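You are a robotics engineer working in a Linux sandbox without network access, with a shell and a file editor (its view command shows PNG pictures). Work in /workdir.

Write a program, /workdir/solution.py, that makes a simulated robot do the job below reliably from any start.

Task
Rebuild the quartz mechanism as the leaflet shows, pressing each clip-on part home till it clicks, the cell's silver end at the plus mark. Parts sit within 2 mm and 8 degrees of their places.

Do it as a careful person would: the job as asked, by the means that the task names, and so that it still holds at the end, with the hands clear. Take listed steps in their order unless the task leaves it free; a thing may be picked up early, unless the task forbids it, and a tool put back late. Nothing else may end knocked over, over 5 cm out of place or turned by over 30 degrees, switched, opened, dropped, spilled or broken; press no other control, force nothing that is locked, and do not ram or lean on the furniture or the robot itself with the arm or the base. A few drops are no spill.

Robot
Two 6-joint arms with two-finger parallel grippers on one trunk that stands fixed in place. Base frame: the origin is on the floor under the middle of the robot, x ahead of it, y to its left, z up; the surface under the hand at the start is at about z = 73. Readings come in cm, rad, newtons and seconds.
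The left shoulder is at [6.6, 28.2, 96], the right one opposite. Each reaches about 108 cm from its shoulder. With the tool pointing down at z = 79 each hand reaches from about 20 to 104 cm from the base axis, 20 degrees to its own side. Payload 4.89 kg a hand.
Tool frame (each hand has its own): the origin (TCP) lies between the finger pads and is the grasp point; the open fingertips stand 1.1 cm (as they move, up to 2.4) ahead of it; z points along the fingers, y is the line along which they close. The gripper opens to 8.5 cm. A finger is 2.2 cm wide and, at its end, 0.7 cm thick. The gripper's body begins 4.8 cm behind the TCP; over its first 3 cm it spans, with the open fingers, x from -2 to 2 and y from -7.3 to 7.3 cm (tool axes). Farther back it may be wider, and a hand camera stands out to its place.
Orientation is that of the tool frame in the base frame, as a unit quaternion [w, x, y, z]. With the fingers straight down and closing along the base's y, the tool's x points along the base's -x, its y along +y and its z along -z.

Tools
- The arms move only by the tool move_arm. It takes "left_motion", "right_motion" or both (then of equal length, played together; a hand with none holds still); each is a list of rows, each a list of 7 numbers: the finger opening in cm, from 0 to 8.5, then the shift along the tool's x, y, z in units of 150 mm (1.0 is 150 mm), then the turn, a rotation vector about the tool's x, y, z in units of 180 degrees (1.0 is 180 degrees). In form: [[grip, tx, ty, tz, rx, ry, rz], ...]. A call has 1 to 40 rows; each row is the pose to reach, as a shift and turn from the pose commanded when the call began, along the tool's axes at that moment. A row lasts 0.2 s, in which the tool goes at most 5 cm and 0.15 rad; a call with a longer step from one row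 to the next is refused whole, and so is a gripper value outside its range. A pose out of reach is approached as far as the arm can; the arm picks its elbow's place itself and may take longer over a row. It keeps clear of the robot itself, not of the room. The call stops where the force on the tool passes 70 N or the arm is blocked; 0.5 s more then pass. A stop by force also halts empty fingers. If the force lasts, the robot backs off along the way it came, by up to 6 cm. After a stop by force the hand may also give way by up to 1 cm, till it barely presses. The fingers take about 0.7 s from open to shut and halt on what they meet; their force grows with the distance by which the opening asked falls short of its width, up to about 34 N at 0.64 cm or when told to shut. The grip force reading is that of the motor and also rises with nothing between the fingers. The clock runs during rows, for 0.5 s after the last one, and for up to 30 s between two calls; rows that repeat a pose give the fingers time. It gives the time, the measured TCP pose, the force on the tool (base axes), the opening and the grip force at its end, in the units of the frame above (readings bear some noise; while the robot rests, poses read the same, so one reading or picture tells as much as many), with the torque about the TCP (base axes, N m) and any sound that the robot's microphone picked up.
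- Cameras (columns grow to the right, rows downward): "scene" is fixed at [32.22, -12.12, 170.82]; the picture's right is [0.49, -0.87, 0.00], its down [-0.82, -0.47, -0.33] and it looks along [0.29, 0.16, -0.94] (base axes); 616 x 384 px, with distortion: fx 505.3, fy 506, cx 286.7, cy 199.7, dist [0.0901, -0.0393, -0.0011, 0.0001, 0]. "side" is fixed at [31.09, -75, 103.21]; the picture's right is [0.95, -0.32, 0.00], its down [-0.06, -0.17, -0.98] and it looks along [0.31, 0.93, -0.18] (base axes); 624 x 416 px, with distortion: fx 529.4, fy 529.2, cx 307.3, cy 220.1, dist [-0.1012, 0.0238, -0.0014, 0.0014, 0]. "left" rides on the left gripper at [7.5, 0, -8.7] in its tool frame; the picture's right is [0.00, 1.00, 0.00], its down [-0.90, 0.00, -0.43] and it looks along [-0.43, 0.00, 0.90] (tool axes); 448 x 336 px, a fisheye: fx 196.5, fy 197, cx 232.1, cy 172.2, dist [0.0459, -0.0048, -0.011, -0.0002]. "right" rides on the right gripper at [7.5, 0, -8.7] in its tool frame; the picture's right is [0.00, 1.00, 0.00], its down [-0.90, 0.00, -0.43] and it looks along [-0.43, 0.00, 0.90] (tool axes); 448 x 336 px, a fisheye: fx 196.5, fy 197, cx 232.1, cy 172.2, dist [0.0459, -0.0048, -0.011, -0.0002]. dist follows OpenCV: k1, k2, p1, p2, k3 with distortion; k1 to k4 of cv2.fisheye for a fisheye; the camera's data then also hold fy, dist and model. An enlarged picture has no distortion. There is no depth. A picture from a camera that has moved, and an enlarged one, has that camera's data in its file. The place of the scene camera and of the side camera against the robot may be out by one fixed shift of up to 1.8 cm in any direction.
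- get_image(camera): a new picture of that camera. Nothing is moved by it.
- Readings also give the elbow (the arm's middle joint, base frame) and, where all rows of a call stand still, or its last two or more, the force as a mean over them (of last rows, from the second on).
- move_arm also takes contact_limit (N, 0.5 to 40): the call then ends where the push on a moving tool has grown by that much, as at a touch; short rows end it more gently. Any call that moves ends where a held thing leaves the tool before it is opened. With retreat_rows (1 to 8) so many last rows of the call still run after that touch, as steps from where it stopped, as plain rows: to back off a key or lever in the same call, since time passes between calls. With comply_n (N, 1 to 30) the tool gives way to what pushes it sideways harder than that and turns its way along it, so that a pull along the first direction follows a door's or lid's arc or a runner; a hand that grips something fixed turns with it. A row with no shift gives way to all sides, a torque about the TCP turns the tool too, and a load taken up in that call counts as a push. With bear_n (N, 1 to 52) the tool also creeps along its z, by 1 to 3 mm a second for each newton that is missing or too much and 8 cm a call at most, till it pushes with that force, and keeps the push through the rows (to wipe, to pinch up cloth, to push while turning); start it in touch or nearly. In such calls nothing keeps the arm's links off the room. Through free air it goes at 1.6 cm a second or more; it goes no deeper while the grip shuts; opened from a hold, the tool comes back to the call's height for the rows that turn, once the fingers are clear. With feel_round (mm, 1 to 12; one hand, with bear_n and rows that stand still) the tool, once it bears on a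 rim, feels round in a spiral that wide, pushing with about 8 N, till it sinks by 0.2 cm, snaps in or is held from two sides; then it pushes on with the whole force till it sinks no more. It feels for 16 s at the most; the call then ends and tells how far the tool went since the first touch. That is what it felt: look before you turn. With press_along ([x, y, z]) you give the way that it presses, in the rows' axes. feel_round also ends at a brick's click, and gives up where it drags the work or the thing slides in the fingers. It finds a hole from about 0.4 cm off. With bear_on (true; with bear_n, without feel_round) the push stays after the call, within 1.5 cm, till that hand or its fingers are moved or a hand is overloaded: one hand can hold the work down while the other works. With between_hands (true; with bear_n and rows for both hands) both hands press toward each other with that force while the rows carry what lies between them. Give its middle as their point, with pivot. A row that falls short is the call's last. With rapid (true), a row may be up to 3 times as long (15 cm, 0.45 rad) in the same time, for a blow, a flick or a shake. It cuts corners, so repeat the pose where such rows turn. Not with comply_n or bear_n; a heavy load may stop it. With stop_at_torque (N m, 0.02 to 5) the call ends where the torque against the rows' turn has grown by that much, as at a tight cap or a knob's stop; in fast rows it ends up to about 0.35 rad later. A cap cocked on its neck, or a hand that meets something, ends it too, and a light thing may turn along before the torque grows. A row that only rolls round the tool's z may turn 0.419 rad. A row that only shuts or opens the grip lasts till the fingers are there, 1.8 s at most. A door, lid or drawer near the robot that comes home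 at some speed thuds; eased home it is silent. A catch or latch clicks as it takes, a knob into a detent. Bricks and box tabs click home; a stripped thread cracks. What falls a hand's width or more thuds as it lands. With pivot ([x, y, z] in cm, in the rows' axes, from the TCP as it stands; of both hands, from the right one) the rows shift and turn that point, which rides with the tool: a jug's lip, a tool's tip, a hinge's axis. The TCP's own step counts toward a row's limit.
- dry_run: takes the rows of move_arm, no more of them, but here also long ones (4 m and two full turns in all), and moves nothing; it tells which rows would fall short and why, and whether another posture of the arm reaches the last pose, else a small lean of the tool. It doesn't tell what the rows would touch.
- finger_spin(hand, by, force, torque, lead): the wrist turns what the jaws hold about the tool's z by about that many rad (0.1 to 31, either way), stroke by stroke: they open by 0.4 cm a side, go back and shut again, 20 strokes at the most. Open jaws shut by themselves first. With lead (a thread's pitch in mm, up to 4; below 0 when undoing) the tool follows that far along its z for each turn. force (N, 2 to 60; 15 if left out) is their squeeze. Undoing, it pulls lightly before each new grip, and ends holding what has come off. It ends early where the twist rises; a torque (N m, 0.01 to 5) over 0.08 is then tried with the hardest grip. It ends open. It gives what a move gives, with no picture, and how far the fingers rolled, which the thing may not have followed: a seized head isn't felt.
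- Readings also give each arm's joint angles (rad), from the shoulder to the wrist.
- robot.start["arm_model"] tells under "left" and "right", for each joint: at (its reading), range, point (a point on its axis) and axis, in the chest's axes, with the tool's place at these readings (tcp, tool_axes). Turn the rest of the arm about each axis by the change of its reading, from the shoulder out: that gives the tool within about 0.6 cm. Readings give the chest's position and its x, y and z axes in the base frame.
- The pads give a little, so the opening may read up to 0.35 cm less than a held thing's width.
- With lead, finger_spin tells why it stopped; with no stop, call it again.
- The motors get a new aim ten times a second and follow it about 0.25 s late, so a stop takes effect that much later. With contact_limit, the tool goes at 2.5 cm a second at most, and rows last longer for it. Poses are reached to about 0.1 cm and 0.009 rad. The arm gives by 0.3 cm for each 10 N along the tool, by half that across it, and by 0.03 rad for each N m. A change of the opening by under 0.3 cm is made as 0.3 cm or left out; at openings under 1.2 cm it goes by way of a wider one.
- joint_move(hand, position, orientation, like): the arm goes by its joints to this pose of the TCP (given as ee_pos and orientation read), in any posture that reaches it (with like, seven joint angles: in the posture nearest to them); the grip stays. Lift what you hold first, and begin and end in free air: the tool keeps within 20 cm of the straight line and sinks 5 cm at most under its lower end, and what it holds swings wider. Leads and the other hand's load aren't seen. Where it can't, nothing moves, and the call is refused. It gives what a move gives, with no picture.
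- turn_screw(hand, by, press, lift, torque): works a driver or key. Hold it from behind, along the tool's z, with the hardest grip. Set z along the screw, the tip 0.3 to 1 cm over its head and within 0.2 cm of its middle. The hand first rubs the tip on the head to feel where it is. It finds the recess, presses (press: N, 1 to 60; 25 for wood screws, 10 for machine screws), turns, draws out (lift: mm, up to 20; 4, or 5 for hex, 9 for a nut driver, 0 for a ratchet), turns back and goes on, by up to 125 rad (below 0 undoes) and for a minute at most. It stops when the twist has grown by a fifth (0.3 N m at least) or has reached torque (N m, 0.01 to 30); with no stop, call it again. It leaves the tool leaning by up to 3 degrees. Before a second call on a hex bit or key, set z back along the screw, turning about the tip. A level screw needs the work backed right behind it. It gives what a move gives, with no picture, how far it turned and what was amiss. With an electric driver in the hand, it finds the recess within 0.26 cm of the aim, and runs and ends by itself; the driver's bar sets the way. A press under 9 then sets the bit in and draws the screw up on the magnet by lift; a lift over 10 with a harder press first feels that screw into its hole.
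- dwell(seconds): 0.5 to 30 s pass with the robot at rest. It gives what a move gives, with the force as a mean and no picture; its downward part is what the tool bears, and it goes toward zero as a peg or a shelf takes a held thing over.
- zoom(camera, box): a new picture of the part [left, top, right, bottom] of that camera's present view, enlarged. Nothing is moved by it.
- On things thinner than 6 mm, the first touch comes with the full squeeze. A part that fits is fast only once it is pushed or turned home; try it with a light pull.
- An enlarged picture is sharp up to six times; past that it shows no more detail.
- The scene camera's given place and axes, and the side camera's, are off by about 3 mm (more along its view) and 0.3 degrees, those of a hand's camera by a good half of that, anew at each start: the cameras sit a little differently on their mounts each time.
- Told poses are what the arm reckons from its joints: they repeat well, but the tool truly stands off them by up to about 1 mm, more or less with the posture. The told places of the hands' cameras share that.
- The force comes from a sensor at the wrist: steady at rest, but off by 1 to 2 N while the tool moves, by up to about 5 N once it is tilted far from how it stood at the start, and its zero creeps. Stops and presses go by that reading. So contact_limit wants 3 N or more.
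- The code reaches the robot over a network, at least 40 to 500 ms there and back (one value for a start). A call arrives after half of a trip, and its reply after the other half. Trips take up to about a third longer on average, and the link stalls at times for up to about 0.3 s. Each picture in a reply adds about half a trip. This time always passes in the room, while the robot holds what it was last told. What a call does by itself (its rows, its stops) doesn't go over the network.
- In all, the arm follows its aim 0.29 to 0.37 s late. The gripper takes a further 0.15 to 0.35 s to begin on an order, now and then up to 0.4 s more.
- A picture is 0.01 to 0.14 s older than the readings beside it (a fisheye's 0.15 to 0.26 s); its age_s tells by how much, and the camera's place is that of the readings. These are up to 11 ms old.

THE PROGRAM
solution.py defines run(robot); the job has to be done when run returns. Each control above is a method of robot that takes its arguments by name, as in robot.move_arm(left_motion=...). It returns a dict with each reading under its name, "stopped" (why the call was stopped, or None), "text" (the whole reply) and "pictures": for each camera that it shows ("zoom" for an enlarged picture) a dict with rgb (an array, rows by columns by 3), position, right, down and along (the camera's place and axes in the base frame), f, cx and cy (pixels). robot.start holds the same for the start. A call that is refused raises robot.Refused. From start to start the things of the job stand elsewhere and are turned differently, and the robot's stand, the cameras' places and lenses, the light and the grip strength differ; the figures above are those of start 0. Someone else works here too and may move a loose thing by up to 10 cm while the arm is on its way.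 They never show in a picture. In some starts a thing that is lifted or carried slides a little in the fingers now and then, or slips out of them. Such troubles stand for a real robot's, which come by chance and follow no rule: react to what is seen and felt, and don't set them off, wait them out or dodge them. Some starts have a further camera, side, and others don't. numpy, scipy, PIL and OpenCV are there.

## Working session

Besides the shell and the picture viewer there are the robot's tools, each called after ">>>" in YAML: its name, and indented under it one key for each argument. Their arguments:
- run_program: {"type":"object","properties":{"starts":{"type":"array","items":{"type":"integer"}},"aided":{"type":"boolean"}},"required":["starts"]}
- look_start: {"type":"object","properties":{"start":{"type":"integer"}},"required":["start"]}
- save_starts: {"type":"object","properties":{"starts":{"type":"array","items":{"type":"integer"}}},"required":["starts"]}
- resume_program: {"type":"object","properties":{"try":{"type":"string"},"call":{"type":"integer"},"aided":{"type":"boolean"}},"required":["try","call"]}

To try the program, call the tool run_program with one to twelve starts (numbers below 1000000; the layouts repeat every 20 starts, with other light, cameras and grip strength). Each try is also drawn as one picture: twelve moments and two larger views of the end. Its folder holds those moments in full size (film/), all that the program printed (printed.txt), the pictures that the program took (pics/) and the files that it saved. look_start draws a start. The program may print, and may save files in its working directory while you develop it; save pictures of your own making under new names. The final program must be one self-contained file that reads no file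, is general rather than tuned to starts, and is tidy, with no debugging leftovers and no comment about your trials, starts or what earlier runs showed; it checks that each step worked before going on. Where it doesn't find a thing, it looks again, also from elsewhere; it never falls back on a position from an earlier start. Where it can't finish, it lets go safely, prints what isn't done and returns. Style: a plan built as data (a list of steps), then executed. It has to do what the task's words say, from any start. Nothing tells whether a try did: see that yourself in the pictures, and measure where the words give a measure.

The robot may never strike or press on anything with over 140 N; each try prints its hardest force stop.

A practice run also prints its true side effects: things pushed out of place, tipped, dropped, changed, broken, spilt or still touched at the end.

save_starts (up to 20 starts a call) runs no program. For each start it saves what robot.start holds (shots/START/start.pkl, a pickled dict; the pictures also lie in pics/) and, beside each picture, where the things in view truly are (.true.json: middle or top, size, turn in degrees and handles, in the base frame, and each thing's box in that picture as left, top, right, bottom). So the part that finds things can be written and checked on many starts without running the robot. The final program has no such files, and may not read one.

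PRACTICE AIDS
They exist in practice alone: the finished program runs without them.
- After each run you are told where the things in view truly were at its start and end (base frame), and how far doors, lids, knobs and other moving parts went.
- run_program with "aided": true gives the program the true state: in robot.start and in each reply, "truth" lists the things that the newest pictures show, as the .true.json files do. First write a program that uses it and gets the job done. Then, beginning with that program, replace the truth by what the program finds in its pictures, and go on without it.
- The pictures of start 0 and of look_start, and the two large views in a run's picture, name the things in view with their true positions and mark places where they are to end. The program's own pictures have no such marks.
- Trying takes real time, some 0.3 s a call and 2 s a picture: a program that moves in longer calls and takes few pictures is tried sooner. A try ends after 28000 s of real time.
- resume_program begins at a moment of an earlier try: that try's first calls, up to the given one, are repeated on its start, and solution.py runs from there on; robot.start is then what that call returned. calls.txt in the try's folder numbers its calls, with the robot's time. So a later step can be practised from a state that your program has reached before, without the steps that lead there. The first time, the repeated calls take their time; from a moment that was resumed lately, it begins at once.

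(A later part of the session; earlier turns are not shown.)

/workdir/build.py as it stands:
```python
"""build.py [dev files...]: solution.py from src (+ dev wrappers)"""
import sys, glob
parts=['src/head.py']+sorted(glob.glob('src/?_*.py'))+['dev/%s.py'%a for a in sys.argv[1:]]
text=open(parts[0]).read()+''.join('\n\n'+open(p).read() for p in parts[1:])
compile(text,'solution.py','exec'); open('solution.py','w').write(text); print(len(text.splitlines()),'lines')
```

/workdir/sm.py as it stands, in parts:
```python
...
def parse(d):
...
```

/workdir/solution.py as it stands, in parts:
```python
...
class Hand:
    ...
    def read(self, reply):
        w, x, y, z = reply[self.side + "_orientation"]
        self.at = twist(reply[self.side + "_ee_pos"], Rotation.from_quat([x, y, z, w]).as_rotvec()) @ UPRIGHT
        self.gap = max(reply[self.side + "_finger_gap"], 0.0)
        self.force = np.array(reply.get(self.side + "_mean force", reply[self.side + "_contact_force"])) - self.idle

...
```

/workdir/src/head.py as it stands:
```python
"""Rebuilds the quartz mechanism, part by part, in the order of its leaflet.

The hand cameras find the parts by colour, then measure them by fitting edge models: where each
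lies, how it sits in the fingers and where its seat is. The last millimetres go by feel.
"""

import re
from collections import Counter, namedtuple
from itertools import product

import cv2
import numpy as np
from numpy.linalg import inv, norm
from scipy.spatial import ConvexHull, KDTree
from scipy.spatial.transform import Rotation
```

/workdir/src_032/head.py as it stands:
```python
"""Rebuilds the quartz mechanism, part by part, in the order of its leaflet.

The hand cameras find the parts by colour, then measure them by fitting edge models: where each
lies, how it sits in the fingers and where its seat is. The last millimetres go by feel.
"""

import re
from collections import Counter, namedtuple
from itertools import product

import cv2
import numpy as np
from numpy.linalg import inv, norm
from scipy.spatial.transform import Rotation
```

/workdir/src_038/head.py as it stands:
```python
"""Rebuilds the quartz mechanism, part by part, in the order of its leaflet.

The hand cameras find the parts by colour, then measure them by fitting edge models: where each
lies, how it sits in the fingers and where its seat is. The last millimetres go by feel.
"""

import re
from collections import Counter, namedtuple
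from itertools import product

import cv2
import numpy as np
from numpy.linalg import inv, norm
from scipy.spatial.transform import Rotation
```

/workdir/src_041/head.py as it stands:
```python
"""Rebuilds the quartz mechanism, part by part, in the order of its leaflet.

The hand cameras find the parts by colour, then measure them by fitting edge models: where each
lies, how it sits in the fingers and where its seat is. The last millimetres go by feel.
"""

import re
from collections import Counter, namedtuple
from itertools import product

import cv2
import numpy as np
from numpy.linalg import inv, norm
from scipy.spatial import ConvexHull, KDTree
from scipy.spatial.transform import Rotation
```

```bash
cd /workdir && cat src/b_models.py
```

```text
# ---------------------------------------------------------------- shapes, in cm
# The housing's frame: x to the plus mark, y to the cell, z up from its floor.

def peg(x, y, r, z0, z1, tip=0.05):
    return [Post(x, y, r, z0, z1 - 0.21, rims=(0,)), Post(x, y, r, z1 - 0.21, z1, top=tip, rims=(1,))]


def socket(x0, x1, y0, y1, wall_x, wall_y, z0=0.0, z1=0.485):
    return [box(x0 - wall_x, x1 + wall_x, y0 - wall_y, y1 + wall_y, z0, z1), box(x0, x1, y0, y1, z1, z1)]


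ARBORS = {"rotor": (-2.7, -2.5, 0.0), "white gear": (-1.7, -1.309, 0.294),
          "yellow gear": (-0.269, -2.309, 0.514), "blue gear": (0.992, -1.248, 0.735),
          "red gear": (2.302, -2.558, 0.956), "green gear": (2.9, -0.337, 0.956)}
PILLARS = [(-2.0, -4.0), (4.0, -4.0), (-0.3, -0.1)]
FLOOR_HEIGHT = 1.47
RIM = 0.39


def housing_shape():
    arm, bar = 0.357, 0.07
    plus = np.array([(arm, -bar), (arm, bar), (bar, bar)])
    plus = np.vstack([plus @ pose(yaw=k * np.pi / 2)[:2, :2].T for k in range(4)])
    shape = [box(-5.04, 5.04, -4.752, 4.836, RIM, RIM), box(-4.813, 4.813, -4.525, 4.609, RIM, RIM),
             box(-4.813, 4.813, 0.95, 1.106, 0, 0.4), box(-1.39, 1.39, 4.836, 5.867, 0, 0),
             Prism(plus + (3.897, 3.428), 0, 0), box(-4.242, -3.58, 3.469, 3.787, 0, 0)]
    shape += socket(-2.653, 1.253, 0.534, 0.789, 0.19, 0.166)
    for name, (x, y, z) in ARBORS.items():
        shape += peg(x, y, 0.122, z, 3.4 if name == "green gear" else 1.8, 0.04)
        shape += [Post(x, y, 0.28, 0, z)] if z else []
    for x, y in PILLARS:
        shape += [Post(x, y, 0.3, 0, 1.935)] + peg(x, y, 0.147, 1.935, 2.365)
    shape += peg(-3.9, -3.0, 0.149, 0, 0.814) + peg(-3.9, 0.05, 0.149, 0, 0.814)
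    for side in (-1, 1):
        shape += peg(side * 4.63, -4.33, 0.197, 0, 1.1, 0.08) + peg(side * 4.63, 0.73, 0.197, 0, 1.1, 0.08)
        shape += peg(side * 0.8, 5.397, 0.175, 0, 0.604)
        shape += socket(*sorted((side * 2.583, side * 2.801)), 2.709, 3.993, 0.185, 0.202)
        clip = sorted((side * 1.514, side * 1.888))
        shape += [box(*clip, 2.314, 2.576, 0, 1.245), box(*clip, 4.126, 4.389, 0, 1.245),
                  box(*clip, 2.576, 4.126, 0, 0.49)]
    return shape


def gear_shape(teeth, tip, height):
    angles = (np.arange(teeth)[:, None] + [-0.44, -0.17, 0.17, 0.44]) * 2 * np.pi / teeth
    outline = np.dstack([np.cos(angles), np.sin(angles)]) * (tip - np.array([[0.11], [0], [0], [0.11]]))
    return [Prism(outline.reshape(-1, 2), 0, 0.135, foot=False),
            Post(0, 0, 0.28, 0.4 if height > 1 else 0.15, height, bore=0.14, rims=(1,))]


BRIDGE = [(-2.4, -4.4), (-1.6, -4.4), (-0.8, -3), (2, -3.3), (3.6, -4.4), (4.4, -4.4), (4.4, -3.6),
          (0.2, 0.3), (-0.8, 0.3), (-2.2, -0.9), (-3.2, -2.2), (-3.2, -2.9)]
BRIDGE_MIDDLE = np.array([0.0, -2.05])
COVER_HOLE = np.array([2.89, 1.46])


def bridge_shape():
    holes = [(*(at - BRIDGE_MIDDLE), 0.2) for at in np.array(PILLARS)]
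    bumps = [Post(*(at[:2] - BRIDGE_MIDDLE), 0.24, 0.266, 0.296, rims=(1,))
             for at in np.array(list(ARBORS.values())[:5])]
    return [Prism(BRIDGE - BRIDGE_MIDDLE, 0, 0.266, holes)] + bumps


HOUSING = housing_shape()
SHAPES = {
    "stator plate": [Prism([(-0.476, -1.906), (1.939, -1.906), (1.939, -0.148), (0.482, -0.148),
                            (0.482, 1.94), (-0.476, 1.94)], 0, 0.145,
                           [(0, -1.525, 0.211), (0, 1.525, 0.211), (1.2, -1.025, 0.554)])],
    "rotor": [Post(0, 0, 0.453, 0, 0.184), Post(0, 0, 0.38, 0.184, 0.5, rims=()),
              Post(0, 0, 0.28, 0.5, 1.85, bore=0.14, rims=(1,))],
    "copper coil": [box(-0.486, 0.486, -1.917, 1.917, 0, 0.148, holes=[(0, -1.525, 0.2), (0, 1.525, 0.2)]),
                    box(-0.5, 0.5, 1.047, 1.138, 0.148, 1.248), box(-0.5, 0.5, -1.138, -1.047, 0.148, 1.248)],
    "circuit card": [box(-1.9, 1.9, -0.083, 0.083, 0, 1.85)],
    "white gear": gear_shape(40, 1.26, 1.57),
    "yellow gear": gear_shape(46, 1.465, 1.36),
    "blue gear": gear_shape(43, 1.36, 1.14),
    "red gear": gear_shape(49, 1.56, 0.91),
    "green gear": gear_shape(26, 0.86, 0.92),
    "bridge plate": bridge_shape(),
    "silver contact": [box(-0.064, 0.064, -0.6, 0.6, 0.18, 1.8)],
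    "gold contact": [box(-0.064, 0.064, -0.6, 0.6, 0.18, 1.8)],
    "smoky cover": [box(-5.03, 5.03, -2.925, 2.925, 0, 2.05, holes=[(*COVER_HOLE, 0.3)])],
    "hanger plate": [Prism([(-1.5, -0.5), (1.5, -0.5), (1.5, 1.4), (0.7, 2.5), (-0.7, 2.5), (-1.5, 1.4)],
                           0, 0.135, [(-0.8, 0, 0.224), (0.8, 0, 0.224), (0, 1.5, 0.425)])],
    "setting wheel": [Post(0, 0, 0.75, 0, 1.03), Post(0, 0, 0.75, 1.03, 1.13, top=0.65, rims=(1,))],
    "red cell": [Turned(post, twist((0, 0, 0.72), (0, np.pi / 2, 0))) for post in (
        Post(0, 0, 0.72, -2.42, 1.364), Post(0, 0, 0.72, 1.364, 2.42, rims=(1,)), Post(0, 0, 0.266, 2.42, 2.525))],
}

CONTACT_FOOT = [box(-0.064, 0.064, -0.6, 0.6, 0.18, 1.36)]
DOME = Post(0, 1.23, 0.35, 0.064, 0.16, top=0.08, rims=(0,))


def ring(x, y, r, z):
    return Post(x, y, r, z - 0.001, z, rims=(1,))


def toothless(wheel, hub):
    r = norm(wheel.outline, axis=1).mean()
    return [Post(0, 0, r, 0, 0.135), ring(0, 0, r - 0.155, 0.137), ring(0, 0, 0.17, 0), hub,
            Post(0, 0, 0.38 if hub.z0 > 0.2 else 0.28, 0.135, hub.z0, rims=())]


def slot_plate(half, face, height, marks, yaw=0.0):
    """A plate that stands on its tapered foot, with marks on one face."""
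    foot = Prism([(0.1 - half, 0), (half - 0.1, 0), (half, 0.18), (-half, 0.18)], -0.02, 0.02, foot=False)
    return [Turned(solid, pose(yaw=yaw) @ twist(turn=(np.pi / 2, 0, 0)))
            for solid in (box(-half, half, 0.18, height, -face, face), foot, *marks)]


# The parts as they look from any side.
ALL_ROUND = {
    **SHAPES,
    **{name: toothless(*shape) for name, shape in SHAPES.items() if "gear" in name},
    **{name: SHAPES[name] + [ring(0, 0, 0.17, 0)] for name in ("rotor", "setting wheel")},
    "copper coil": SHAPES["copper coil"] + [
        Turned(Post(0, 0, 0.47, -1.04, 1.04, rims=()), twist((0, 0, 0.7), (np.pi / 2, 0, 0)))],
    "circuit card": slot_plate(1.9, 0.083, 1.9, [
        Post(0.4, 1.15, 0.35, 0.083, 0.25, top=0.22, rims=(0,)),
        *(box(x, x + 0.3, 0.2, 0.7, 0.085, 0.085) for x in (-1.55, -1.05, 0.85, 1.35)),
        Turned(Post(0, 0, 0.13, -1.62, -0.8), twist((0, 1.35, 0.16), (0, np.pi / 2, 0)))]),
    "silver contact": slot_plate(0.6, 0.064, 1.8, [DOME], np.pi / 2),
    "gold contact": slot_plate(0.6, 0.064, 1.8, [DOME], -np.pi / 2),
}

# The boards hold these parts ready, on pegs or leaning in slots. Their frames lie on the table.
BOARDS = {
    "parts board": {"stator plate": (1.54, 5.47, 1.86), "copper coil": (-7.86, -0.94, 1.86),
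                    "bridge plate": (-6.05, 5.01, 1.86), "hanger plate": (7.34, 4.15, 1.86),
                    "circuit card": (-2.71, -0.97, 1.0), "gold contact": (2.92, -1.0, 1.0),
                    "silver contact": (7.16, -1.0, 1.0)},
    "gear board": {"blue gear": (-5.5, 2.84, 1.86), "red gear": (5.5, 2.84, 1.86),
                   "green gear": (0.0, -2.75, 1.86)},
}
SLOTS = {"circuit card": socket(-1.99, 1.99, -0.15, 0.15, 0.39, 0.38, 0, 0.65),
         "gold contact": socket(-0.135, 0.135, -0.665, 0.665, 0.395, 0.4, 0, 0.65),
         "silver contact": socket(-0.135, 0.135, -0.665, 0.665, 0.395, 0.4, 0, 0.65)}
JIG = [box(-7.2, 7.2, -5.35, 5.35, -FLOOR_HEIGHT, -0.9), box(-5.04, 5.04, -4.75, 4.84, -0.9, 0),
       *(box(x, x + 1.7, y, y + 1.7, -0.9, 0.1) for x in (-5.55, 3.85) for y in (-5.3, 3.6))]
SHAPES.update({
    "housing": HOUSING + JIG,
    "leaflet": [box(-21, 21, 0.58 * z, 0.58 * z + 1, z - 1, z) for z in np.arange(1, 28, 1.5)],
    "parts board": [box(-9.9, 9.9, -8.53, 8.53, 0, 1)]
    + [Post(x, y, 0.2, 1, 2.2) for x in (-6.35, -2.75) for y in (-5.0, -6.9)]
    + [box(*block, 1, 1.86) for block in (
        (-8.0, -3.35, 3.5, 6.1), (1.15, 1.92, 3.55, 6.5), (1.92, 2.65, 3.45, 4.62), (6.45, 8.25, 3.85, 6.05),
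        (-8.17, -7.56, -2.45, 0.55), (-5.09, -0.33, -1.5, -0.44), (2.39, 3.45, -2.07, 0.07), (6.63, 7.69, -2.07, 0.07))],
    "gear board": [box(-8.1, 8.1, -5.48, 5.48, 0, 1)]
    + [Post(x, y, 0.28, 1, 2.7) for x in (-5.5, 0, 5.5) for y in (2.84, -2.75)],
})

# The hand's frame is the tool's, turned upright: z up, x toward the camera.
UPRIGHT = np.diag([1.0, -1, -1, 1])
PAD_HALF, PAD_THICK, PAD_LONG = 1.1, 0.662, 3.705


def tip_depth(gap):
    """How far below the hand's origin the fingers end; they swing on links."""
    return np.sqrt(5.715 ** 2 - (gap / 2 - 0.575) ** 2) - 3.236


def finger_shape(gap):
    z, shape = -tip_depth(gap), []
    for side in (-1, 1):
        pad, back, link = (sorted(side * (gap / 2 + np.array(span)))
                           for span in ((-0.03, 0.72), (0.7, 1.35), (0.4, 2.2)))
        shape += [box(-PAD_HALF, PAD_HALF, *pad, z, z + PAD_LONG), box(-0.8, 0.8, *back, z + 0.6, z + PAD_LONG),
                  box(-1.4, 1.4, *link, z + PAD_LONG, z + 8)]
    return shape


def pad_lines(gap):
    """The edges of the pads that their hand's camera sees."""
    x, tip, ends = PAD_HALF, -tip_depth(gap), []
    low, end, top = tip + 0.65, tip + 0.315, tip + PAD_LONG
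    for face, seam, back in np.outer((-1, 1), gap / 2 + np.array([0, 0.158, PAD_THICK])):
        ends += [((x, face, top), (x, back, top)), ((x, seam, low), (x, seam, top)),
                 ((x, back, low), (x, back, top)), ((-x, face, top), (-x, seam, top)),
                 ((x, face, top), (-x, face, top)), ((-x, face, low + 0.4), (-x, face, top)),
                 ((x, face, end), (x, back, end))]
    return [Lines(ends)]


def cloud(shape, T, step=0.12):
    """Points along the upper edges of a shape."""
    return carry(T, np.vstack([solid.crest(step) for solid in shape]))


def surface(shape, T, step):
    """Points on the upper edges and faces of a shape."""
    return np.vstack([cloud(shape, T, min(step, 0.12)), *(carry(T, solid.face(step)) for solid in shape)])


def hand_blocks(shut, opened):
    """The room that a hand takes while its fingers move: (back, front, near, far, low, high) for each side."""
    tip = -tip_depth(shut)
    return [(-PAD_HALF, PAD_HALF, shut / 2, opened / 2 + 0.72, tip, tip + 3.2),
            (-0.8, 0.8, shut / 2, opened / 2 + 1.35, tip + 0.6, tip + 3.2),
            (-1.6, 1.6, -1, opened / 2 + 2.4, tip + 3.2, 4), (-2, 2, -1, 7.3, 4, 8), (-4, 4, -1, 4.5, 7.5, 18),
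            (-6.5, 11, -1, 2, 7, 13), (-6.5, 6.5, -1, 6.5, 18, 24)]


def clearance(points, hand, shut, opened):
    """The room that points leave to a hand that comes along its axis and moves its fingers."""
    x, y, z = carry(inv(hand), points).T
    y, room = np.abs(y), np.inf
    for back, front, near, far, low, _ in hand_blocks(shut, opened):
        beyond = np.array([back - x, x - front, near - y, y - far, low - z])
        room = np.minimum(room, norm(beyond.clip(0), axis=0) + beyond.max(axis=0).clip(None, 0))
    return np.min(room, initial=np.inf)


def radius_of(name):
    return norm(cloud(SHAPES[name], np.eye(4))[:, :2], axis=1).max()


EDGES = {name: np.vstack([cloud(shape, np.eye(4)), *(solid.edges(30 * UP + 20, 0.1)[:, :3] for solid in shape)])
         for name, shape in ALL_ROUND.items()}


def cloud_of(name, T):
    return carry(T, EDGES[name])


def ball_of(name):
    """The middle of a part, and how far it reaches from there."""
    middle = (EDGES[name].min(axis=0) + EDGES[name].max(axis=0)) / 2
    return middle, norm(EDGES[name] - middle, axis=1).max()
```

```bash
cd /workdir && cp -r src src_042 && python3 build.py main && python3 -c "import ast;ast.parse(open('solution.py').read())" && wc -l solution.py
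```

```text
2207 lines
2207 solution.py
```

>>> run_program:
  starts: [60,61,62,63,64,65,66,67,68,69,73,75]

```text
start 60: the program ran to its end; ended at 1264 s after 895 calls; force stops 0; side effects: none; picture: runs/043_start60/film.png
truly, at the start (base frame, cm): stator plate middle [68.3, -16.7, 75.0], turned -89.0 degrees; copper coil middle [61.8, -6.7, 75.5], turned -89.0 degrees; rotor middle [56.8, 2.9, 73.9], turned -164.0 degrees; white gear middle [57.9, -0.3, 73.8], turned 29.0 degrees; yellow gear middle [67.0, 23.9, 73.7], turned 88.0 degrees; blue gear middle [55.5, 31.6, 75.5], turned -72.0 degrees; red gear middle [58.9, 21.1, 75.4], turned -72.0 degrees; green gear middle [51.9, 24.6, 75.4], turned -72.0 degrees; circuit card middle [61.6, -11.9, 74.9], turned -89.0 degrees; bridge plate middle [67.7, -9.0, 75.0], turned -89.0 degrees; gold contact middle [61.9, -17.5, 74.9], turned -89.0 degrees; silver contact middle [62.0, -21.8, 74.9], turned -89.0 degrees; smoky cover middle [50.6, 6.2, 74.1], turned -99.0 degrees; setting wheel middle [81.7, -17.5, 73.6], turned 29.0 degrees; hanger plate middle [68.1, -21.8, 75.0], turned -89.0 degrees; red cell middle [42.0, 6.0, 73.7], turned -36.0 degrees
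truly, at the end (base frame, cm): stator plate middle [62.5, 10.9, 74.6], turned -90.0 degrees; copper coil middle [62.5, 11.7, 75.2], turned -90.0 degrees; rotor middle [61.5, 10.4, 75.4], turned 135.0 degrees; white gear middle [62.7, 9.4, 75.6], turned -56.0 degrees; yellow gear middle [61.7, 8.0, 75.7], turned 140.0 degrees; blue gear middle [62.8, 6.7, 75.8], turned -40.0 degrees; red gear middle [58.9, 21.1, 75.4], turned -72.0 degrees; green gear middle [50.3, 24.4, 74.5], turned -98.0 degrees; circuit card middle [64.5, 8.4, 75.5], turned -90.0 degrees; bridge plate middle [67.7, -9.0, 75.0], turned -89.0 degrees; gold contact middle [61.9, -17.5, 74.9], turned -89.0 degrees; silver contact middle [62.0, -21.8, 74.9], turned -89.0 degrees; smoky cover middle [50.6, 6.2, 74.1], turned -99.0 degrees; setting wheel middle [81.7, -17.5, 73.6], turned 29.0 degrees; hanger plate middle [68.1, -21.8, 75.0], turned -89.0 degrees; red cell middle [42.0, 6.0, 73.7], turned -36.0 degrees
examine (rotor): stopped in row 7 (left hand): the held thing left the tool; the commanded pose is now the measured one
take (rotor): stopped in row 20 (left hand): the held thing left the tool; the commanded pose is now the measured one
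take (rotor): there is no room beside the leaflet
take (rotor): there is no room beside the leaflet
take (green gear): not found: green gear
take (green gear): not found: green gear
take (green gear): not found: green gear
take (green gear): not found: green gear
take (green gear): not found: green gear
take (green gear): not found: green gear
take (green gear): not found: green gear
take (green gear): not found: green gear
Not fitted: green gear, red gear, bridge plate, silver contact, gold contact, smoky cover, hanger plate, setting wheel, red cell
sim time 1263.5 cpu 291

start 61: the program ran to its end; ended at 304 s after 147 calls; force stops 0; side effects: none; picture: runs/043_start61/film.png
truly, at the start (base frame, cm): stator plate middle [59.0, -20.4, 75.0], turned -83.0 degrees; copper coil middle [51.4, -11.0, 75.5], turned -83.0 degrees; rotor middle [34.6, -2.2, 73.9], turned 129.0 degrees; white gear middle [38.4, 17.0, 73.8], turned 54.0 degrees; yellow gear middle [58.3, 18.9, 73.7], turned 177.0 degrees; blue gear middle [52.4, 28.8, 75.5], turned -90.0 degrees; red gear middle [52.4, 17.8, 75.4], turned -90.0 degrees; green gear middle [46.8, 23.3, 75.4], turned -90.0 degrees; circuit card middle [51.8, -16.2, 74.9], turned -83.0 degrees; bridge plate middle [57.6, -12.7, 75.0], turned -83.0 degrees; gold contact middle [52.7, -21.8, 74.9], turned -83.0 degrees; silver contact middle [53.2, -26.1, 74.9], turned -83.0 degrees; smoky cover middle [42.3, 37.5, 74.1], turned 173.0 degrees; setting wheel middle [36.7, -26.9, 73.6], turned -72.0 degrees; hanger plate middle [59.2, -25.4, 75.0], turned -83.0 degrees; red cell middle [35.7, -10.0, 73.7], turned -31.0 degrees
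truly, at the end (base frame, cm): stator plate middle [52.7, 5.9, 74.6], turned -90.0 degrees; copper coil middle [52.6, 6.7, 75.2], turned -91.0 degrees; rotor middle [51.6, 5.4, 75.4], turned 127.0 degrees; white gear middle [38.4, 17.0, 73.8], turned 54.0 degrees; yellow gear middle [58.3, 18.9, 73.7], turned 177.0 degrees; blue gear middle [52.4, 28.8, 75.5], turned -90.0 degrees; red gear middle [52.4, 17.8, 75.4], turned -90.0 degrees; green gear middle [46.8, 23.3, 75.4], turned -90.0 degrees; circuit card middle [45.2, -24.4, 73.8], turned 97.0 degrees; bridge plate middle [57.6, -12.7, 75.0], turned -83.0 degrees; gold contact middle [52.7, -21.8, 74.9], turned -83.0 degrees; silver contact middle [53.2, -26.1, 74.9], turned -83.0 degrees; smoky cover middle [42.3, 37.5, 74.1], turned 173.0 degrees; setting wheel middle [36.7, -26.9, 73.6], turned -72.0 degrees; hanger plate middle [59.2, -25.4, 75.0], turned -83.0 degrees; red cell middle [35.7, -10.0, 73.7], turned -31.0 degrees
examine (circuit card): stopped in row 15 (right hand): the held thing left the tool; the commanded pose is now the measured one
take (circuit card): the right arm fell short
recover (circuit card): the right arm fell short
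take (circuit card): the right arm fell short
recover (circuit card): the right arm fell short
take (circuit card): the right arm fell short
recover (circuit card): the right arm fell short
take (circuit card): the right arm fell short
recover (circuit card): the right arm fell short
take (circuit card): the right arm fell short
recover (circuit card): the right arm fell short
take (circuit card): the right arm fell short
recover (circuit card): the right arm fell short
take (circuit card): the right arm fell short
recover (circuit card): the right arm fell short
clear_hands (circuit card): the right arm fell short
Not fitted: circuit card, white gear, yellow gear, blue gear, green gear, red gear, bridge plate, silver contact, gold contact, smoky cover, hanger plate, setting wheel, red cell
sim time 304.1 cpu 40

start 62: the program ran to its end; ended at 732 s after 425 calls; force stops 0; side effects: none; picture: runs/043_start62/film.png
truly, at the start (base frame, cm): stator plate middle [53.0, -21.4, 75.0], turned -89.0 degrees; copper coil middle [46.4, -11.4, 75.5], turned -89.0 degrees; rotor middle [44.8, -3.9, 73.9], turned -10.0 degrees; white gear middle [37.0, 10.5, 73.8], turned -54.0 degrees; yellow gear middle [60.9, 26.9, 73.7], turned -63.0 degrees; blue gear middle [46.6, 29.5, 75.5], turned -91.0 degrees; red gear middle [46.5, 18.5, 75.4], turned -91.0 degrees; green gear middle [41.0, 24.0, 75.4], turned -91.0 degrees; circuit card middle [46.2, -16.6, 74.9], turned -89.0 degrees; bridge plate middle [52.4, -13.7, 75.0], turned -89.0 degrees; gold contact middle [46.6, -22.2, 74.9], turned -89.0 degrees; silver contact middle [46.7, -26.5, 74.9], turned -89.0 degrees; smoky cover middle [34.7, -1.8, 74.1], turned -90.0 degrees; setting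 wheel middle [59.9, -8.2, 73.6], turned 77.0 degrees; hanger plate middle [52.8, -26.5, 75.0], turned -89.0 degrees; red cell middle [33.8, -20.8, 73.7], turned -44.0 degrees
truly, at the end (base frame, cm): stator plate middle [52.6, 5.9, 74.6], turned -90.0 degrees; copper coil middle [52.6, 6.7, 75.2], turned -90.0 degrees; rotor middle [51.5, 5.4, 75.4], turned 8.0 degrees; white gear middle [52.7, 4.4, 75.6], turned -138.0 degrees; yellow gear middle [51.7, 3.0, 75.7], turned -30.0 degrees; blue gear middle [52.8, 1.7, 75.8], turned -60.0 degrees; red gear middle [51.5, 0.4, 75.9], turned -49.0 degrees; green gear middle [53.7, -0.2, 75.9], turned -150.0 degrees; circuit card middle [54.5, 3.4, 75.5], turned -90.0 degrees; bridge plate middle [52.0, 2.1, 76.6], turned -90.0 degrees; gold contact middle [57.4, 0.1, 75.4], turned -90.0 degrees; silver contact middle [57.4, 5.4, 75.4], turned -90.0 degrees; smoky cover middle [52.2, 2.7, 76.0], turned -90.0 degrees; setting wheel middle [53.7, -0.2, 77.7], turned 57.0 degrees; hanger plate middle [60.4, 2.7, 74.6], turned -90.0 degrees; red cell middle [57.4, 2.7, 75.8], turned -90.0 degrees
The mechanism is rebuilt.
sim time 732.4 cpu 39

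start 63: the program ran to its end; ended at 1071 s after 503 calls; force stops 0; side effects: none; picture: runs/043_start63/film.png
truly, at the start (base frame, cm): stator plate middle [71.8, -19.5, 75.0], turned -101.0 degrees; copper coil middle [67.4, -8.4, 75.5], turned -101.0 degrees; rotor middle [53.1, 20.8, 73.9], turned 33.0 degrees; white gear middle [74.7, 2.7, 73.8], turned -53.0 degrees; yellow gear middle [68.2, 26.7, 73.7], turned 118.0 degrees; blue gear middle [62.4, 28.8, 75.5], turned -90.0 degrees; red gear middle [62.4, 17.8, 75.4], turned -90.0 degrees; green gear middle [56.8, 23.3, 75.4], turned -90.0 degrees; circuit card middle [66.2, -13.4, 74.9], turned -101.0 degrees; bridge plate middle [72.8, -11.8, 75.0], turned -101.0 degrees; gold contact middle [65.4, -19.0, 74.9], turned -101.0 degrees; silver contact middle [64.6, -23.2, 74.9], turned -101.0 degrees; smoky cover middle [47.7, -10.4, 74.1], turned 177.0 degrees; setting wheel middle [44.5, 9.7, 73.6], turned -17.0 degrees; hanger plate middle [70.6, -24.4, 75.0], turned -101.0 degrees; red cell middle [61.9, -27.5, 74.3], turned 91.0 degrees
truly, at the end (base frame, cm): stator plate middle [62.5, 5.9, 74.6], turned -90.0 degrees; copper coil middle [62.5, 6.7, 75.2], turned -90.0 degrees; rotor middle [61.5, 5.4, 75.4], turned 86.0 degrees; white gear middle [62.7, 4.4, 75.6], turned -109.0 degrees; yellow gear middle [61.7, 3.0, 75.7], turned 24.0 degrees; blue gear middle [62.8, 1.7, 75.8], turned -61.0 degrees; red gear middle [61.5, 0.4, 75.9], turned -49.0 degrees; green gear middle [63.7, -0.2, 75.9], turned -150.0 degrees; circuit card middle [64.5, 3.4, 75.5], turned -90.0 degrees; bridge plate middle [62.0, 2.1, 76.6], turned -91.0 degrees; gold contact middle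 [67.4, 0.1, 75.4], turned -90.0 degrees; silver contact middle [67.4, 5.4, 75.4], turned -90.0 degrees; smoky cover middle [62.2, 2.7, 76.0], turned -90.0 degrees; setting wheel middle [63.7, -0.2, 77.7], turned -11.0 degrees; hanger plate middle [70.4, 2.7, 74.6], turned -90.0 degrees; red cell middle [67.4, 2.7, 75.8], turned -90.0 degrees
inspect (yellow gear): the yellow gear is not in its seat
examine (setting wheel): the setting wheel is not in the fingers
The mechanism is rebuilt.
sim time 1070.4 cpu 67

start 64: the program ran to its end; ended at 955 s after 440 calls; force stops 0; side effects: none; picture: runs/043_start64/film.png
truly, at the start (base frame, cm): stator plate middle [57.1, -16.6, 75.0], turned -83.0 degrees; copper coil middle [49.5, -7.3, 75.5], turned -83.0 degrees; rotor middle [61.9, 9.6, 73.9], turned 100.0 degrees; white gear middle [64.4, 20.3, 73.8], turned 177.0 degrees; yellow gear middle [31.7, 10.0, 73.7], turned -169.0 degrees; blue gear middle [55.8, 39.4, 75.5], turned -81.0 degrees; red gear middle [57.6, 28.5, 75.4], turned -81.0 degrees; green gear middle [51.2, 33.1, 75.4], turned -81.0 degrees; circuit card middle [49.9, -12.5, 74.9], turned -83.0 degrees; bridge plate middle [55.7, -8.9, 75.0], turned -83.0 degrees; gold contact middle [50.8, -18.1, 74.9], turned -83.0 degrees; silver contact middle [51.3, -22.3, 74.9], turned -83.0 degrees; smoky cover middle [39.2, 20.9, 74.1], turned -54.0 degrees; setting wheel middle [38.9, -0.4, 73.6], turned 146.0 degrees; hanger plate middle [57.4, -21.6, 75.0], turned -83.0 degrees; red cell middle [34.7, -16.6, 73.7], turned 45.0 degrees
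truly, at the end (base frame, cm): stator plate middle [52.5, 10.9, 74.6], turned -90.0 degrees; copper coil middle [52.5, 11.6, 75.2], turned -90.0 degrees; rotor middle [51.5, 10.5, 75.4], turned 154.0 degrees; white gear middle [52.7, 9.5, 75.6], turned 90.0 degrees; yellow gear middle [51.7, 8.0, 75.7], turned -102.0 degrees; blue gear middle [52.8, 6.8, 75.8], turned -62.0 degrees; red gear middle [51.4, 5.5, 75.9], turned -50.0 degrees; green gear middle [53.7, 4.9, 75.9], turned -161.0 degrees; circuit card middle [54.5, 8.5, 75.5], turned -90.0 degrees; bridge plate middle [52.0, 7.2, 76.6], turned -90.0 degrees; gold contact middle [57.4, 5.1, 75.4], turned -90.0 degrees; silver contact middle [57.4, 10.4, 75.4], turned -90.0 degrees; smoky cover middle [52.2, 7.8, 76.0], turned -90.0 degrees; setting wheel middle [53.7, 4.9, 77.7], turned -174.0 degrees; hanger plate middle [60.4, 7.8, 74.6], turned -90.0 degrees; red cell middle [57.4, 7.8, 75.8], turned -90.0 degrees
take (white gear): the fingers missed the white gear
The mechanism is rebuilt.
sim time 954.4 cpu 48

start 65: the program ran to its end; ended at 867 s after 436 calls; force stops 0; side effects: none; picture: runs/043_start65/film.png
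truly, at the start (base frame, cm): stator plate middle [77.6, -17.0, 75.0], turned -93.0 degrees; copper coil middle [71.7, -6.5, 75.5], turned -93.0 degrees; rotor middle [78.2, 23.6, 73.9], turned 102.0 degrees; white gear middle [67.1, -1.0, 73.8], turned -62.0 degrees; yellow gear middle [72.3, 34.1, 74.7], turned 178.0 degrees; blue gear middle [68.9, 38.7, 75.5], turned -76.0 degrees; red gear middle [71.6, 28.0, 75.4], turned -76.0 degrees; green gear middle [64.8, 32.0, 75.4], turned -76.0 degrees; circuit card middle [71.2, -11.7, 74.9], turned -93.0 degrees; bridge plate middle [77.5, -9.2, 75.0], turned -93.0 degrees; gold contact middle [71.1, -17.4, 74.9], turned -93.0 degrees; silver contact middle [70.9, -21.6, 74.9], turned -93.0 degrees; smoky cover middle [58.6, 12.7, 74.1], turned 137.0 degrees; setting wheel middle [59.0, 3.8, 73.6], turned 108.0 degrees; hanger plate middle [77.0, -22.0, 75.0], turned -93.0 degrees; red cell middle [64.0, -14.7, 74.7], turned 11.0 degrees
truly, at the end (base frame, cm): stator plate middle [72.5, 10.9, 74.6], turned -90.0 degrees; copper coil middle [72.5, 11.7, 75.2], turned -90.0 degrees; rotor middle [71.5, 10.4, 75.4], turned 157.0 degrees; white gear middle [72.7, 9.4, 75.6], turned -67.0 degrees; yellow gear middle [71.7, 8.0, 75.7], turned -153.0 degrees; blue gear middle [72.7, 6.7, 75.8], turned -56.0 degrees; red gear middle [71.4, 5.4, 75.9], turned -44.0 degrees; green gear middle [73.7, 4.8, 75.9], turned -141.0 degrees; circuit card middle [74.5, 8.4, 75.5], turned -90.0 degrees; bridge plate middle [72.0, 7.1, 76.6], turned -90.0 degrees; gold contact middle [77.4, 5.1, 75.4], turned -90.0 degrees; silver contact middle [77.4, 10.4, 75.4], turned -90.0 degrees; smoky cover middle [72.2, 7.7, 76.0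], turned -90.0 degrees; setting wheel middle [73.7, 4.8, 77.7], turned 123.0 degrees; hanger plate middle [80.4, 7.7, 74.6], turned -90.0 degrees; red cell middle [77.4, 7.7, 75.8], turned -90.0 degrees
The mechanism is rebuilt.
sim time 867.0 cpu 38

start 66: the program ran to its end; ended at 697 s after 439 calls; force stops 0; side effects: none; picture: runs/043_start66/film.png
truly, at the start (base frame, cm): stator plate middle [65.2, -17.7, 75.0], turned -87.0 degrees; copper coil middle [58.2, -7.9, 75.5], turned -87.0 degrees; rotor middle [73.6, 0.9, 73.9], turned 68.0 degrees; white gear middle [59.3, 40.5, 73.8], turned 121.0 degrees; yellow gear middle [70.5, 18.5, 73.7], turned -74.0 degrees; blue gear middle [71.2, 38.0, 75.5], turned -91.0 degrees; red gear middle [71.1, 27.0, 75.4], turned -91.0 degrees; green gear middle [65.6, 32.6, 75.4], turned -91.0 degrees; circuit card middle [58.3, -13.1, 74.9], turned -87.0 degrees; bridge plate middle [64.3, -10.0, 75.0], turned -87.0 degrees; gold contact middle [58.9, -18.8, 74.9], turned -87.0 degrees; silver contact middle [59.1, -23.0, 74.9], turned -87.0 degrees; smoky cover middle [52.0, 20.7, 74.1], turned 157.0 degrees; setting wheel middle [75.0, -16.9, 73.6], turned -88.0 degrees; hanger plate middle [65.2, -22.8, 75.0], turned -87.0 degrees; red cell middle [46.6, -5.8, 73.7], turned 124.0 degrees
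truly, at the end (base frame, cm): stator plate middle [62.5, 10.9, 74.6], turned -91.0 degrees; copper coil middle [62.5, 11.7, 75.2], turned -91.0 degrees; rotor middle [61.5, 10.5, 75.4], turned 93.0 degrees; white gear middle [62.7, 9.5, 75.6], turned 72.0 degrees; yellow gear middle [61.7, 8.0, 75.7], turned -33.0 degrees; blue gear middle [62.8, 6.8, 75.8], turned -72.0 degrees; red gear middle [61.5, 5.5, 75.9], turned -61.0 degrees; green gear middle [63.6, 4.9, 75.9], turned -162.0 degrees; circuit card middle [64.5, 8.5, 75.5], turned -90.0 degrees; bridge plate middle [62.0, 7.1, 76.6], turned -90.0 degrees; gold contact middle [67.4, 5.1, 75.4], turned -90.0 degrees; silver contact middle [67.4, 10.4, 75.4], turned -90.0 degrees; smoky cover middle [62.2, 7.7, 76.0], turned -90.0 degrees; setting wheel middle [63.7, 4.9, 77.7], turned -99.0 degrees; hanger plate middle [70.4, 7.8, 74.6], turned -90.0 degrees; red cell middle [67.4, 7.7, 75.8], turned -90.0 degrees
The mechanism is rebuilt.
sim time 696.5 cpu 43

start 67: the program ran to its end; ended at 668 s after 426 calls; force stops 0; side effects: none; picture: runs/043_start67/film.png
truly, at the start (base frame, cm): stator plate middle [73.3, -19.3, 75.0], turned -102.0 degrees; copper coil middle [69.2, -8.1, 75.5], turned -102.0 degrees; rotor middle [65.9, 0.1, 73.9], turned -76.0 degrees; white gear middle [72.7, 34.1, 73.8], turned 29.0 degrees; yellow gear middle [83.3, 13.5, 73.7], turned 100.0 degrees; blue gear middle [72.4, 28.8, 75.5], turned -90.0 degrees; red gear middle [72.4, 17.8, 75.4], turned -90.0 degrees; green gear middle [66.8, 23.3, 75.4], turned -90.0 degrees; circuit card middle [67.8, -13.1, 74.9], turned -102.0 degrees; bridge plate middle [74.5, -11.7, 75.0],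 turned -102.0 degrees; gold contact middle [66.9, -18.6, 74.9], turned -102.0 degrees; silver contact middle [65.9, -22.8, 74.9], turned -102.0 degrees; smoky cover middle [60.4, 7.1, 74.1], turned 17.0 degrees; setting wheel middle [55.0, -27.7, 73.6], turned -27.0 degrees; hanger plate middle [71.9, -24.2, 75.0], turned -102.0 degrees; red cell middle [70.2, -30.4, 73.7], turned -46.0 degrees
truly, at the end (base frame, cm): stator plate middle [72.5, 6.0, 74.6], turned -89.0 degrees; copper coil middle [72.5, 6.7, 75.2], turned -89.0 degrees; rotor middle [71.5, 5.5, 75.4], turned -67.0 degrees; white gear middle [72.7, 4.5, 75.6], turned -15.0 degrees; yellow gear middle [71.7, 3.0, 75.7], turned 150.0 degrees; blue gear middle [72.7, 1.8, 75.8], turned -60.0 degrees; red gear middle [71.5, 0.5, 75.9], turned -49.0 degrees; green gear middle [73.7, -0.1, 75.9], turned -160.0 degrees; circuit card middle [74.5, 3.5, 75.5], turned -90.0 degrees; bridge plate middle [72.0, 2.2, 76.6], turned -90.0 degrees; gold contact middle [77.4, 0.1, 75.4], turned -90.0 degrees; silver contact middle [77.4, 5.4, 75.4], turned -90.0 degrees; smoky cover middle [72.2, 2.8, 76.0], turned -90.0 degrees; setting wheel middle [73.7, -0.1, 77.7], turned -27.0 degrees; hanger plate middle [80.4, 2.8, 74.6], turned -90.0 degrees; red cell middle [77.4, 2.8, 75.8], turned -90.0 degrees
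The mechanism is rebuilt.
sim time 667.6 cpu 42

start 68: the program ran to its end; ended at 1516 s after 525 calls; force stops 0; side effects: none; picture: runs/043_start68/film.png
truly, at the start (base frame, cm): stator plate middle [67.3, -17.0, 75.0], turned -85.0 degrees; copper coil middle [59.9, -7.5, 75.5], turned -85.0 degrees; rotor middle [54.4, 1.4, 73.9], turned 51.0 degrees; white gear middle [50.9, 33.9, 73.8], turned 176.0 degrees; yellow gear middle [43.5, 4.3, 73.7], turned -105.0 degrees; blue gear middle [68.3, 30.9, 75.5], turned -102.0 degrees; red gear middle [66.0, 20.1, 75.4], turned -102.0 degrees; green gear middle [61.7, 26.7, 75.4], turned -102.0 degrees; circuit card middle [60.2, -12.7, 74.9], turned -85.0 degrees; bridge plate middle [66.1, -9.4, 75.0], turned -85.0 degrees; gold contact middle [61.0, -18.3, 74.9], turned -85.0 degrees; silver contact middle [61.4, -22.6, 74.9], turned -85.0 degrees; smoky cover middle [45.3, -21.5, 74.1], turned 66.0 degrees; setting wheel middle [74.7, -3.9, 73.6], turned 23.0 degrees; hanger plate middle [67.4, -22.1, 75.0], turned -85.0 degrees; red cell middle [55.0, -16.9, 74.7], turned 76.0 degrees
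truly, at the end (base frame, cm): stator plate middle [62.6, 10.9, 74.6], turned -90.0 degrees; copper coil middle [62.6, 11.6, 75.2], turned -90.0 degrees; rotor middle [61.6, 10.5, 75.4], turned 105.0 degrees; white gear middle [62.8, 9.4, 75.6], turned 134.0 degrees; yellow gear middle [61.7, 8.0, 75.7], turned -31.0 degrees; blue gear middle [62.8, 6.8, 75.8], turned -76.0 degrees; red gear middle [61.5, 5.5, 75.9], turned -61.0 degrees; green gear middle [63.7, 4.9, 75.9], turned -176.0 degrees; circuit card middle [64.6, 8.5, 75.5], turned -90.0 degrees; bridge plate middle [62.0, 7.2, 76.6], turned -90.0 degrees; gold contact middle [61.0, -18.4, 74.9], turned -84.0 degrees; silver contact middle [67.4, 10.4, 75.4], turned -90.0 degrees; smoky cover middle [45.4, -21.5, 74.1], turned 67.0 degrees; setting wheel middle [74.7, -3.9, 73.6], turned 23.0 degrees; hanger plate middle [67.5, -22.2, 75.0], turned -84.0 degrees; red cell middle [54.8, -16.9, 74.7], turned 76.0 degrees
take (gold contact): stopped in row 3 (right hand): the held thing left the tool; the commanded pose is now the measured one
take (gold contact): stopped in row 3 (right hand): the held thing left the tool; the commanded pose is now the measured one
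take (gold contact): the gold contact is not in the fingers
take (gold contact): the way down to the gold contact is blocked
take (gold contact): the fingers missed the gold contact
take (gold contact): the fingers missed the gold contact
take (gold contact): the fingers missed the gold contact
take (gold contact): the fingers missed the gold contact
Not fitted: gold contact, smoky cover, hanger plate, setting wheel, red cell
sim time 1515.9 cpu 674

start 69: the program ran to its end; ended at 1080 s after 463 calls; force stops 0; side effects: none; picture: runs/043_start69/film.png
truly, at the start (base frame, cm): stator plate middle [56.8, -10.9, 75.0], turned -88.0 degrees; copper coil middle [50.0, -1.0, 75.5], turned -88.0 degrees; rotor middle [63.7, 17.3, 73.9], turned -75.0 degrees; white gear middle [39.3, 4.4, 73.8], turned 105.0 degrees; yellow gear middle [65.7, 23.5, 73.7], turned -74.0 degrees; blue gear middle [64.4, 37.3, 75.5], turned -103.0 degrees; red gear middle [61.8, 26.6, 75.4], turned -103.0 degrees; green gear middle [57.6, 33.2, 75.4], turned -103.0 degrees; circuit card middle [50.0, -6.2, 74.9], turned -88.0 degrees; bridge plate middle [56.0, -3.2, 75.0], turned -88.0 degrees; gold contact middle [50.4, -11.8, 74.9], turned -88.0 degrees; silver contact middle [50.5, -16.1, 74.9], turned -88.0 degrees; smoky cover middle [39.6, 18.6, 74.1], turned 20.0 degrees; setting wheel middle [42.9, -1.6, 74.6], turned -52.0 degrees; hanger plate middle [56.6, -15.9, 75.0], turned -88.0 degrees; red cell middle [43.8, 9.0, 73.7], turned -173.0 degrees
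truly, at the end (base frame, cm): stator plate middle [52.6, 15.9, 74.6], turned -90.0 degrees; copper coil middle [52.6, 16.6, 75.2], turned -90.0 degrees; rotor middle [51.6, 15.4, 75.4], turned -27.0 degrees; white gear middle [52.8, 14.4, 75.6], turned 90.0 degrees; yellow gear middle [51.8, 13.0, 75.7], turned -31.0 degrees; blue gear middle [52.9, 11.7, 75.8], turned -82.0 degrees; red gear middle [51.5, 10.4, 75.9], turned -78.0 degrees; green gear middle [53.7, 9.8, 75.9], turned 177.0 degrees; circuit card middle [54.6, 13.4, 75.5], turned -90.0 degrees; bridge plate middle [52.0, 12.1, 76.6], turned -90.0 degrees; gold contact middle [67.0, -6.1, 73.1], turned -62.0 degrees; silver contact middle [57.4, 15.4, 75.4], turned -90.0 degrees; smoky cover middle [39.6, 18.6, 74.1], turned 20.0 degrees; setting wheel middle [42.9, -1.6, 74.6], turned -52.0 degrees; hanger plate middle [56.6, -16.0, 75.0], turned -88.0 degrees; red cell middle [43.8, 9.0, 73.7], turned -173.0 degrees
line_up (gold contact): stopped in row 4 (left hand): the held thing left the tool; the commanded pose is now the measured one
take (gold contact): the fingers missed the gold contact
take (gold contact): the fingers missed the gold contact
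take (gold contact): the fingers missed the gold contact
take (gold contact): the fingers missed the gold contact
take (gold contact): the fingers missed the gold contact
take (gold contact): the fingers missed the gold contact
take (gold contact): the fingers missed the gold contact
Not fitted: gold contact, smoky cover, hanger plate, setting wheel, red cell
sim time 1080.1 cpu 234

start 73: the program ran to its end; ended at 682 s after 436 calls; force stops 0; side effects: none; picture: runs/043_start73/film.png
truly, at the start (base frame, cm): stator plate middle [73.4, -17.2, 75.0], turned -97.0 degrees; copper coil middle [68.2, -6.4, 75.5], turned -97.0 degrees; rotor middle [64.7, 17.7, 73.9], turned -140.0 degrees; white gear middle [57.4, 40.2, 73.8], turned 138.0 degrees; yellow gear middle [51.8, 16.9, 73.7], turned -142.0 degrees; blue gear middle [74.6, 35.7, 75.5], turned -105.0 degrees; red gear middle [71.7, 25.1, 75.4], turned -105.0 degrees; green gear middle [67.7, 31.9, 75.4], turned -105.0 degrees; circuit card middle [67.4, -11.5, 74.9], turned -97.0 degrees; bridge plate middle [73.8, -9.5, 75.0], turned -97.0 degrees; gold contact middle [66.9, -17.1, 74.9], turned -97.0 degrees; silver contact middle [66.4, -21.4, 74.9], turned -97.0 degrees; smoky cover middle [49.9, -18.8, 74.1], turned -62.0 degrees; setting wheel middle [56.8, 12.6, 73.6], turned 17.0 degrees; hanger plate middle [72.4, -22.2, 75.0], turned -97.0 degrees; red cell middle [67.1, -0.7, 73.7], turned -177.0 degrees
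truly, at the end (base frame, cm): stator plate middle [67.6, 10.9, 74.6], turned -90.0 degrees; copper coil middle [67.6, 11.6, 75.2], turned -90.0 degrees; rotor middle [66.5, 10.4, 75.4], turned -78.0 degrees; white gear middle [67.7, 9.4, 75.6], turned 83.0 degrees; yellow gear middle [66.7, 8.0, 75.7], turned -90.0 degrees; blue gear middle [67.8, 6.7, 75.8], turned -78.0 degrees; red gear middle [66.5, 5.4, 75.9], turned -78.0 degrees; green gear middle [68.7, 4.8, 75.9], turned -178.0 degrees; circuit card middle [69.5, 8.4, 75.5], turned -90.0 degrees; bridge plate middle [67.0, 7.1, 76.6], turned -90.0 degrees; gold contact middle [72.4, 5.1, 75.4], turned -91.0 degrees; silver contact middle [72.4, 10.4, 75.4], turned -90.0 degrees; smoky cover middle [67.2, 7.7, 76.0], turned -90.0 degrees; setting wheel middle [68.7, 4.8, 77.7], turned 37.0 degrees; hanger plate middle [75.4, 7.7, 74.6], turned -90.0 degrees; red cell middle [72.4, 7.7, 75.8], turned -90.0 degrees
The mechanism is rebuilt.
sim time 682.0 cpu 39

start 75: the program ran to its end; ended at 359 s after 184 calls; force stops 0; side effects: q first is still touched; picture: runs/043_start75/film.png
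truly, at the start (base frame, cm): stator plate middle [60.1, -20.8, 75.0], turned -88.0 degrees; copper coil middle [53.3, -10.9, 75.5], turned -88.0 degrees; rotor middle [41.8, -1.7, 73.9], turned 161.0 degrees; white gear middle [36.3, 4.7, 75.7], turned -86.0 degrees; yellow gear middle [37.2, 28.8, 73.7], turned 81.0 degrees; blue gear middle [58.5, 28.0, 75.5], turned -116.0 degrees; red gear middle [53.7, 18.1, 75.4], turned -116.0 degrees; green gear middle [51.1, 25.5, 75.4], turned -116.0 degrees; circuit card middle [53.3, -16.1, 74.9], turned -88.0 degrees; bridge plate middle [59.4, -13.1, 75.0], turned -88.0 degrees; gold contact middle [53.7, -21.7, 74.9], turned -88.0 degrees; silver contact middle [53.8, -26.0, 74.9], turned -88.0 degrees; smoky cover middle [39.6, 9.1, 74.1], turned 97.0 degrees; setting wheel middle [51.3, -31.9, 73.6], turned 78.0 degrees; hanger plate middle [59.9, -25.9, 75.0], turned -88.0 degrees; red cell middle [49.0, -23.8, 74.7], turned 59.0 degrees
truly, at the end (base frame, cm): stator plate middle [52.6, 5.9, 74.6], turned -90.0 degrees; copper coil middle [52.6, 6.6, 75.2], turned -90.0 degrees; rotor middle [51.6, 5.4, 75.4], turned 162.0 degrees; white gear middle [41.8, -41.9, 100.2], turned -23.0 degrees; yellow gear middle [37.2, 28.8, 73.7], turned 81.0 degrees; blue gear middle [58.5, 28.0, 75.5], turned -116.0 degrees; red gear middle [53.7, 18.1, 75.4], turned -116.0 degrees; green gear middle [51.1, 25.5, 75.4], turned -116.0 degrees; circuit card middle [54.6, 3.4, 75.5], turned -90.0 degrees; bridge plate middle [59.4, -13.1, 75.0], turned -88.0 degrees; gold contact middle [53.7, -21.7, 74.9], turned -88.0 degrees; silver contact middle [53.8, -26.0, 74.9], turned -88.0 degrees; smoky cover middle [39.5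, -37.0, 97.9], turned 162.0 degrees; setting wheel middle [51.3, -31.9, 73.6], turned 78.0 degrees; hanger plate middle [59.9, -25.9, 75.0], turned -88.0 degrees; red cell middle [48.9, -23.7, 74.7], turned 59.0 degrees
take (white gear): the right arm fell short
line_up (white gear): the right arm fell short
recover (white gear): the right arm fell short
line_up (white gear): the right arm fell short
recover (white gear): the right arm fell short
line_up (white gear): the right arm fell short
recover (white gear): the right arm fell short
take (white gear): the right arm fell short
recover (white gear): the right arm fell short
take (white gear): the right arm fell short
recover (white gear): the right arm fell short
take (white gear): the right arm fell short
recover (white gear): the right arm fell short
take (white gear): the right arm fell short
recover (white gear): the right arm fell short
put_back (white gear): the right arm fell short
clear_hands (white gear): the right arm fell short
Not fitted: white gear, yellow gear, blue gear, green gear, red gear, bridge plate, silver contact, gold contact, smoky cover, hanger plate, setting wheel, red cell
sim time 359.0 cpu 39
```

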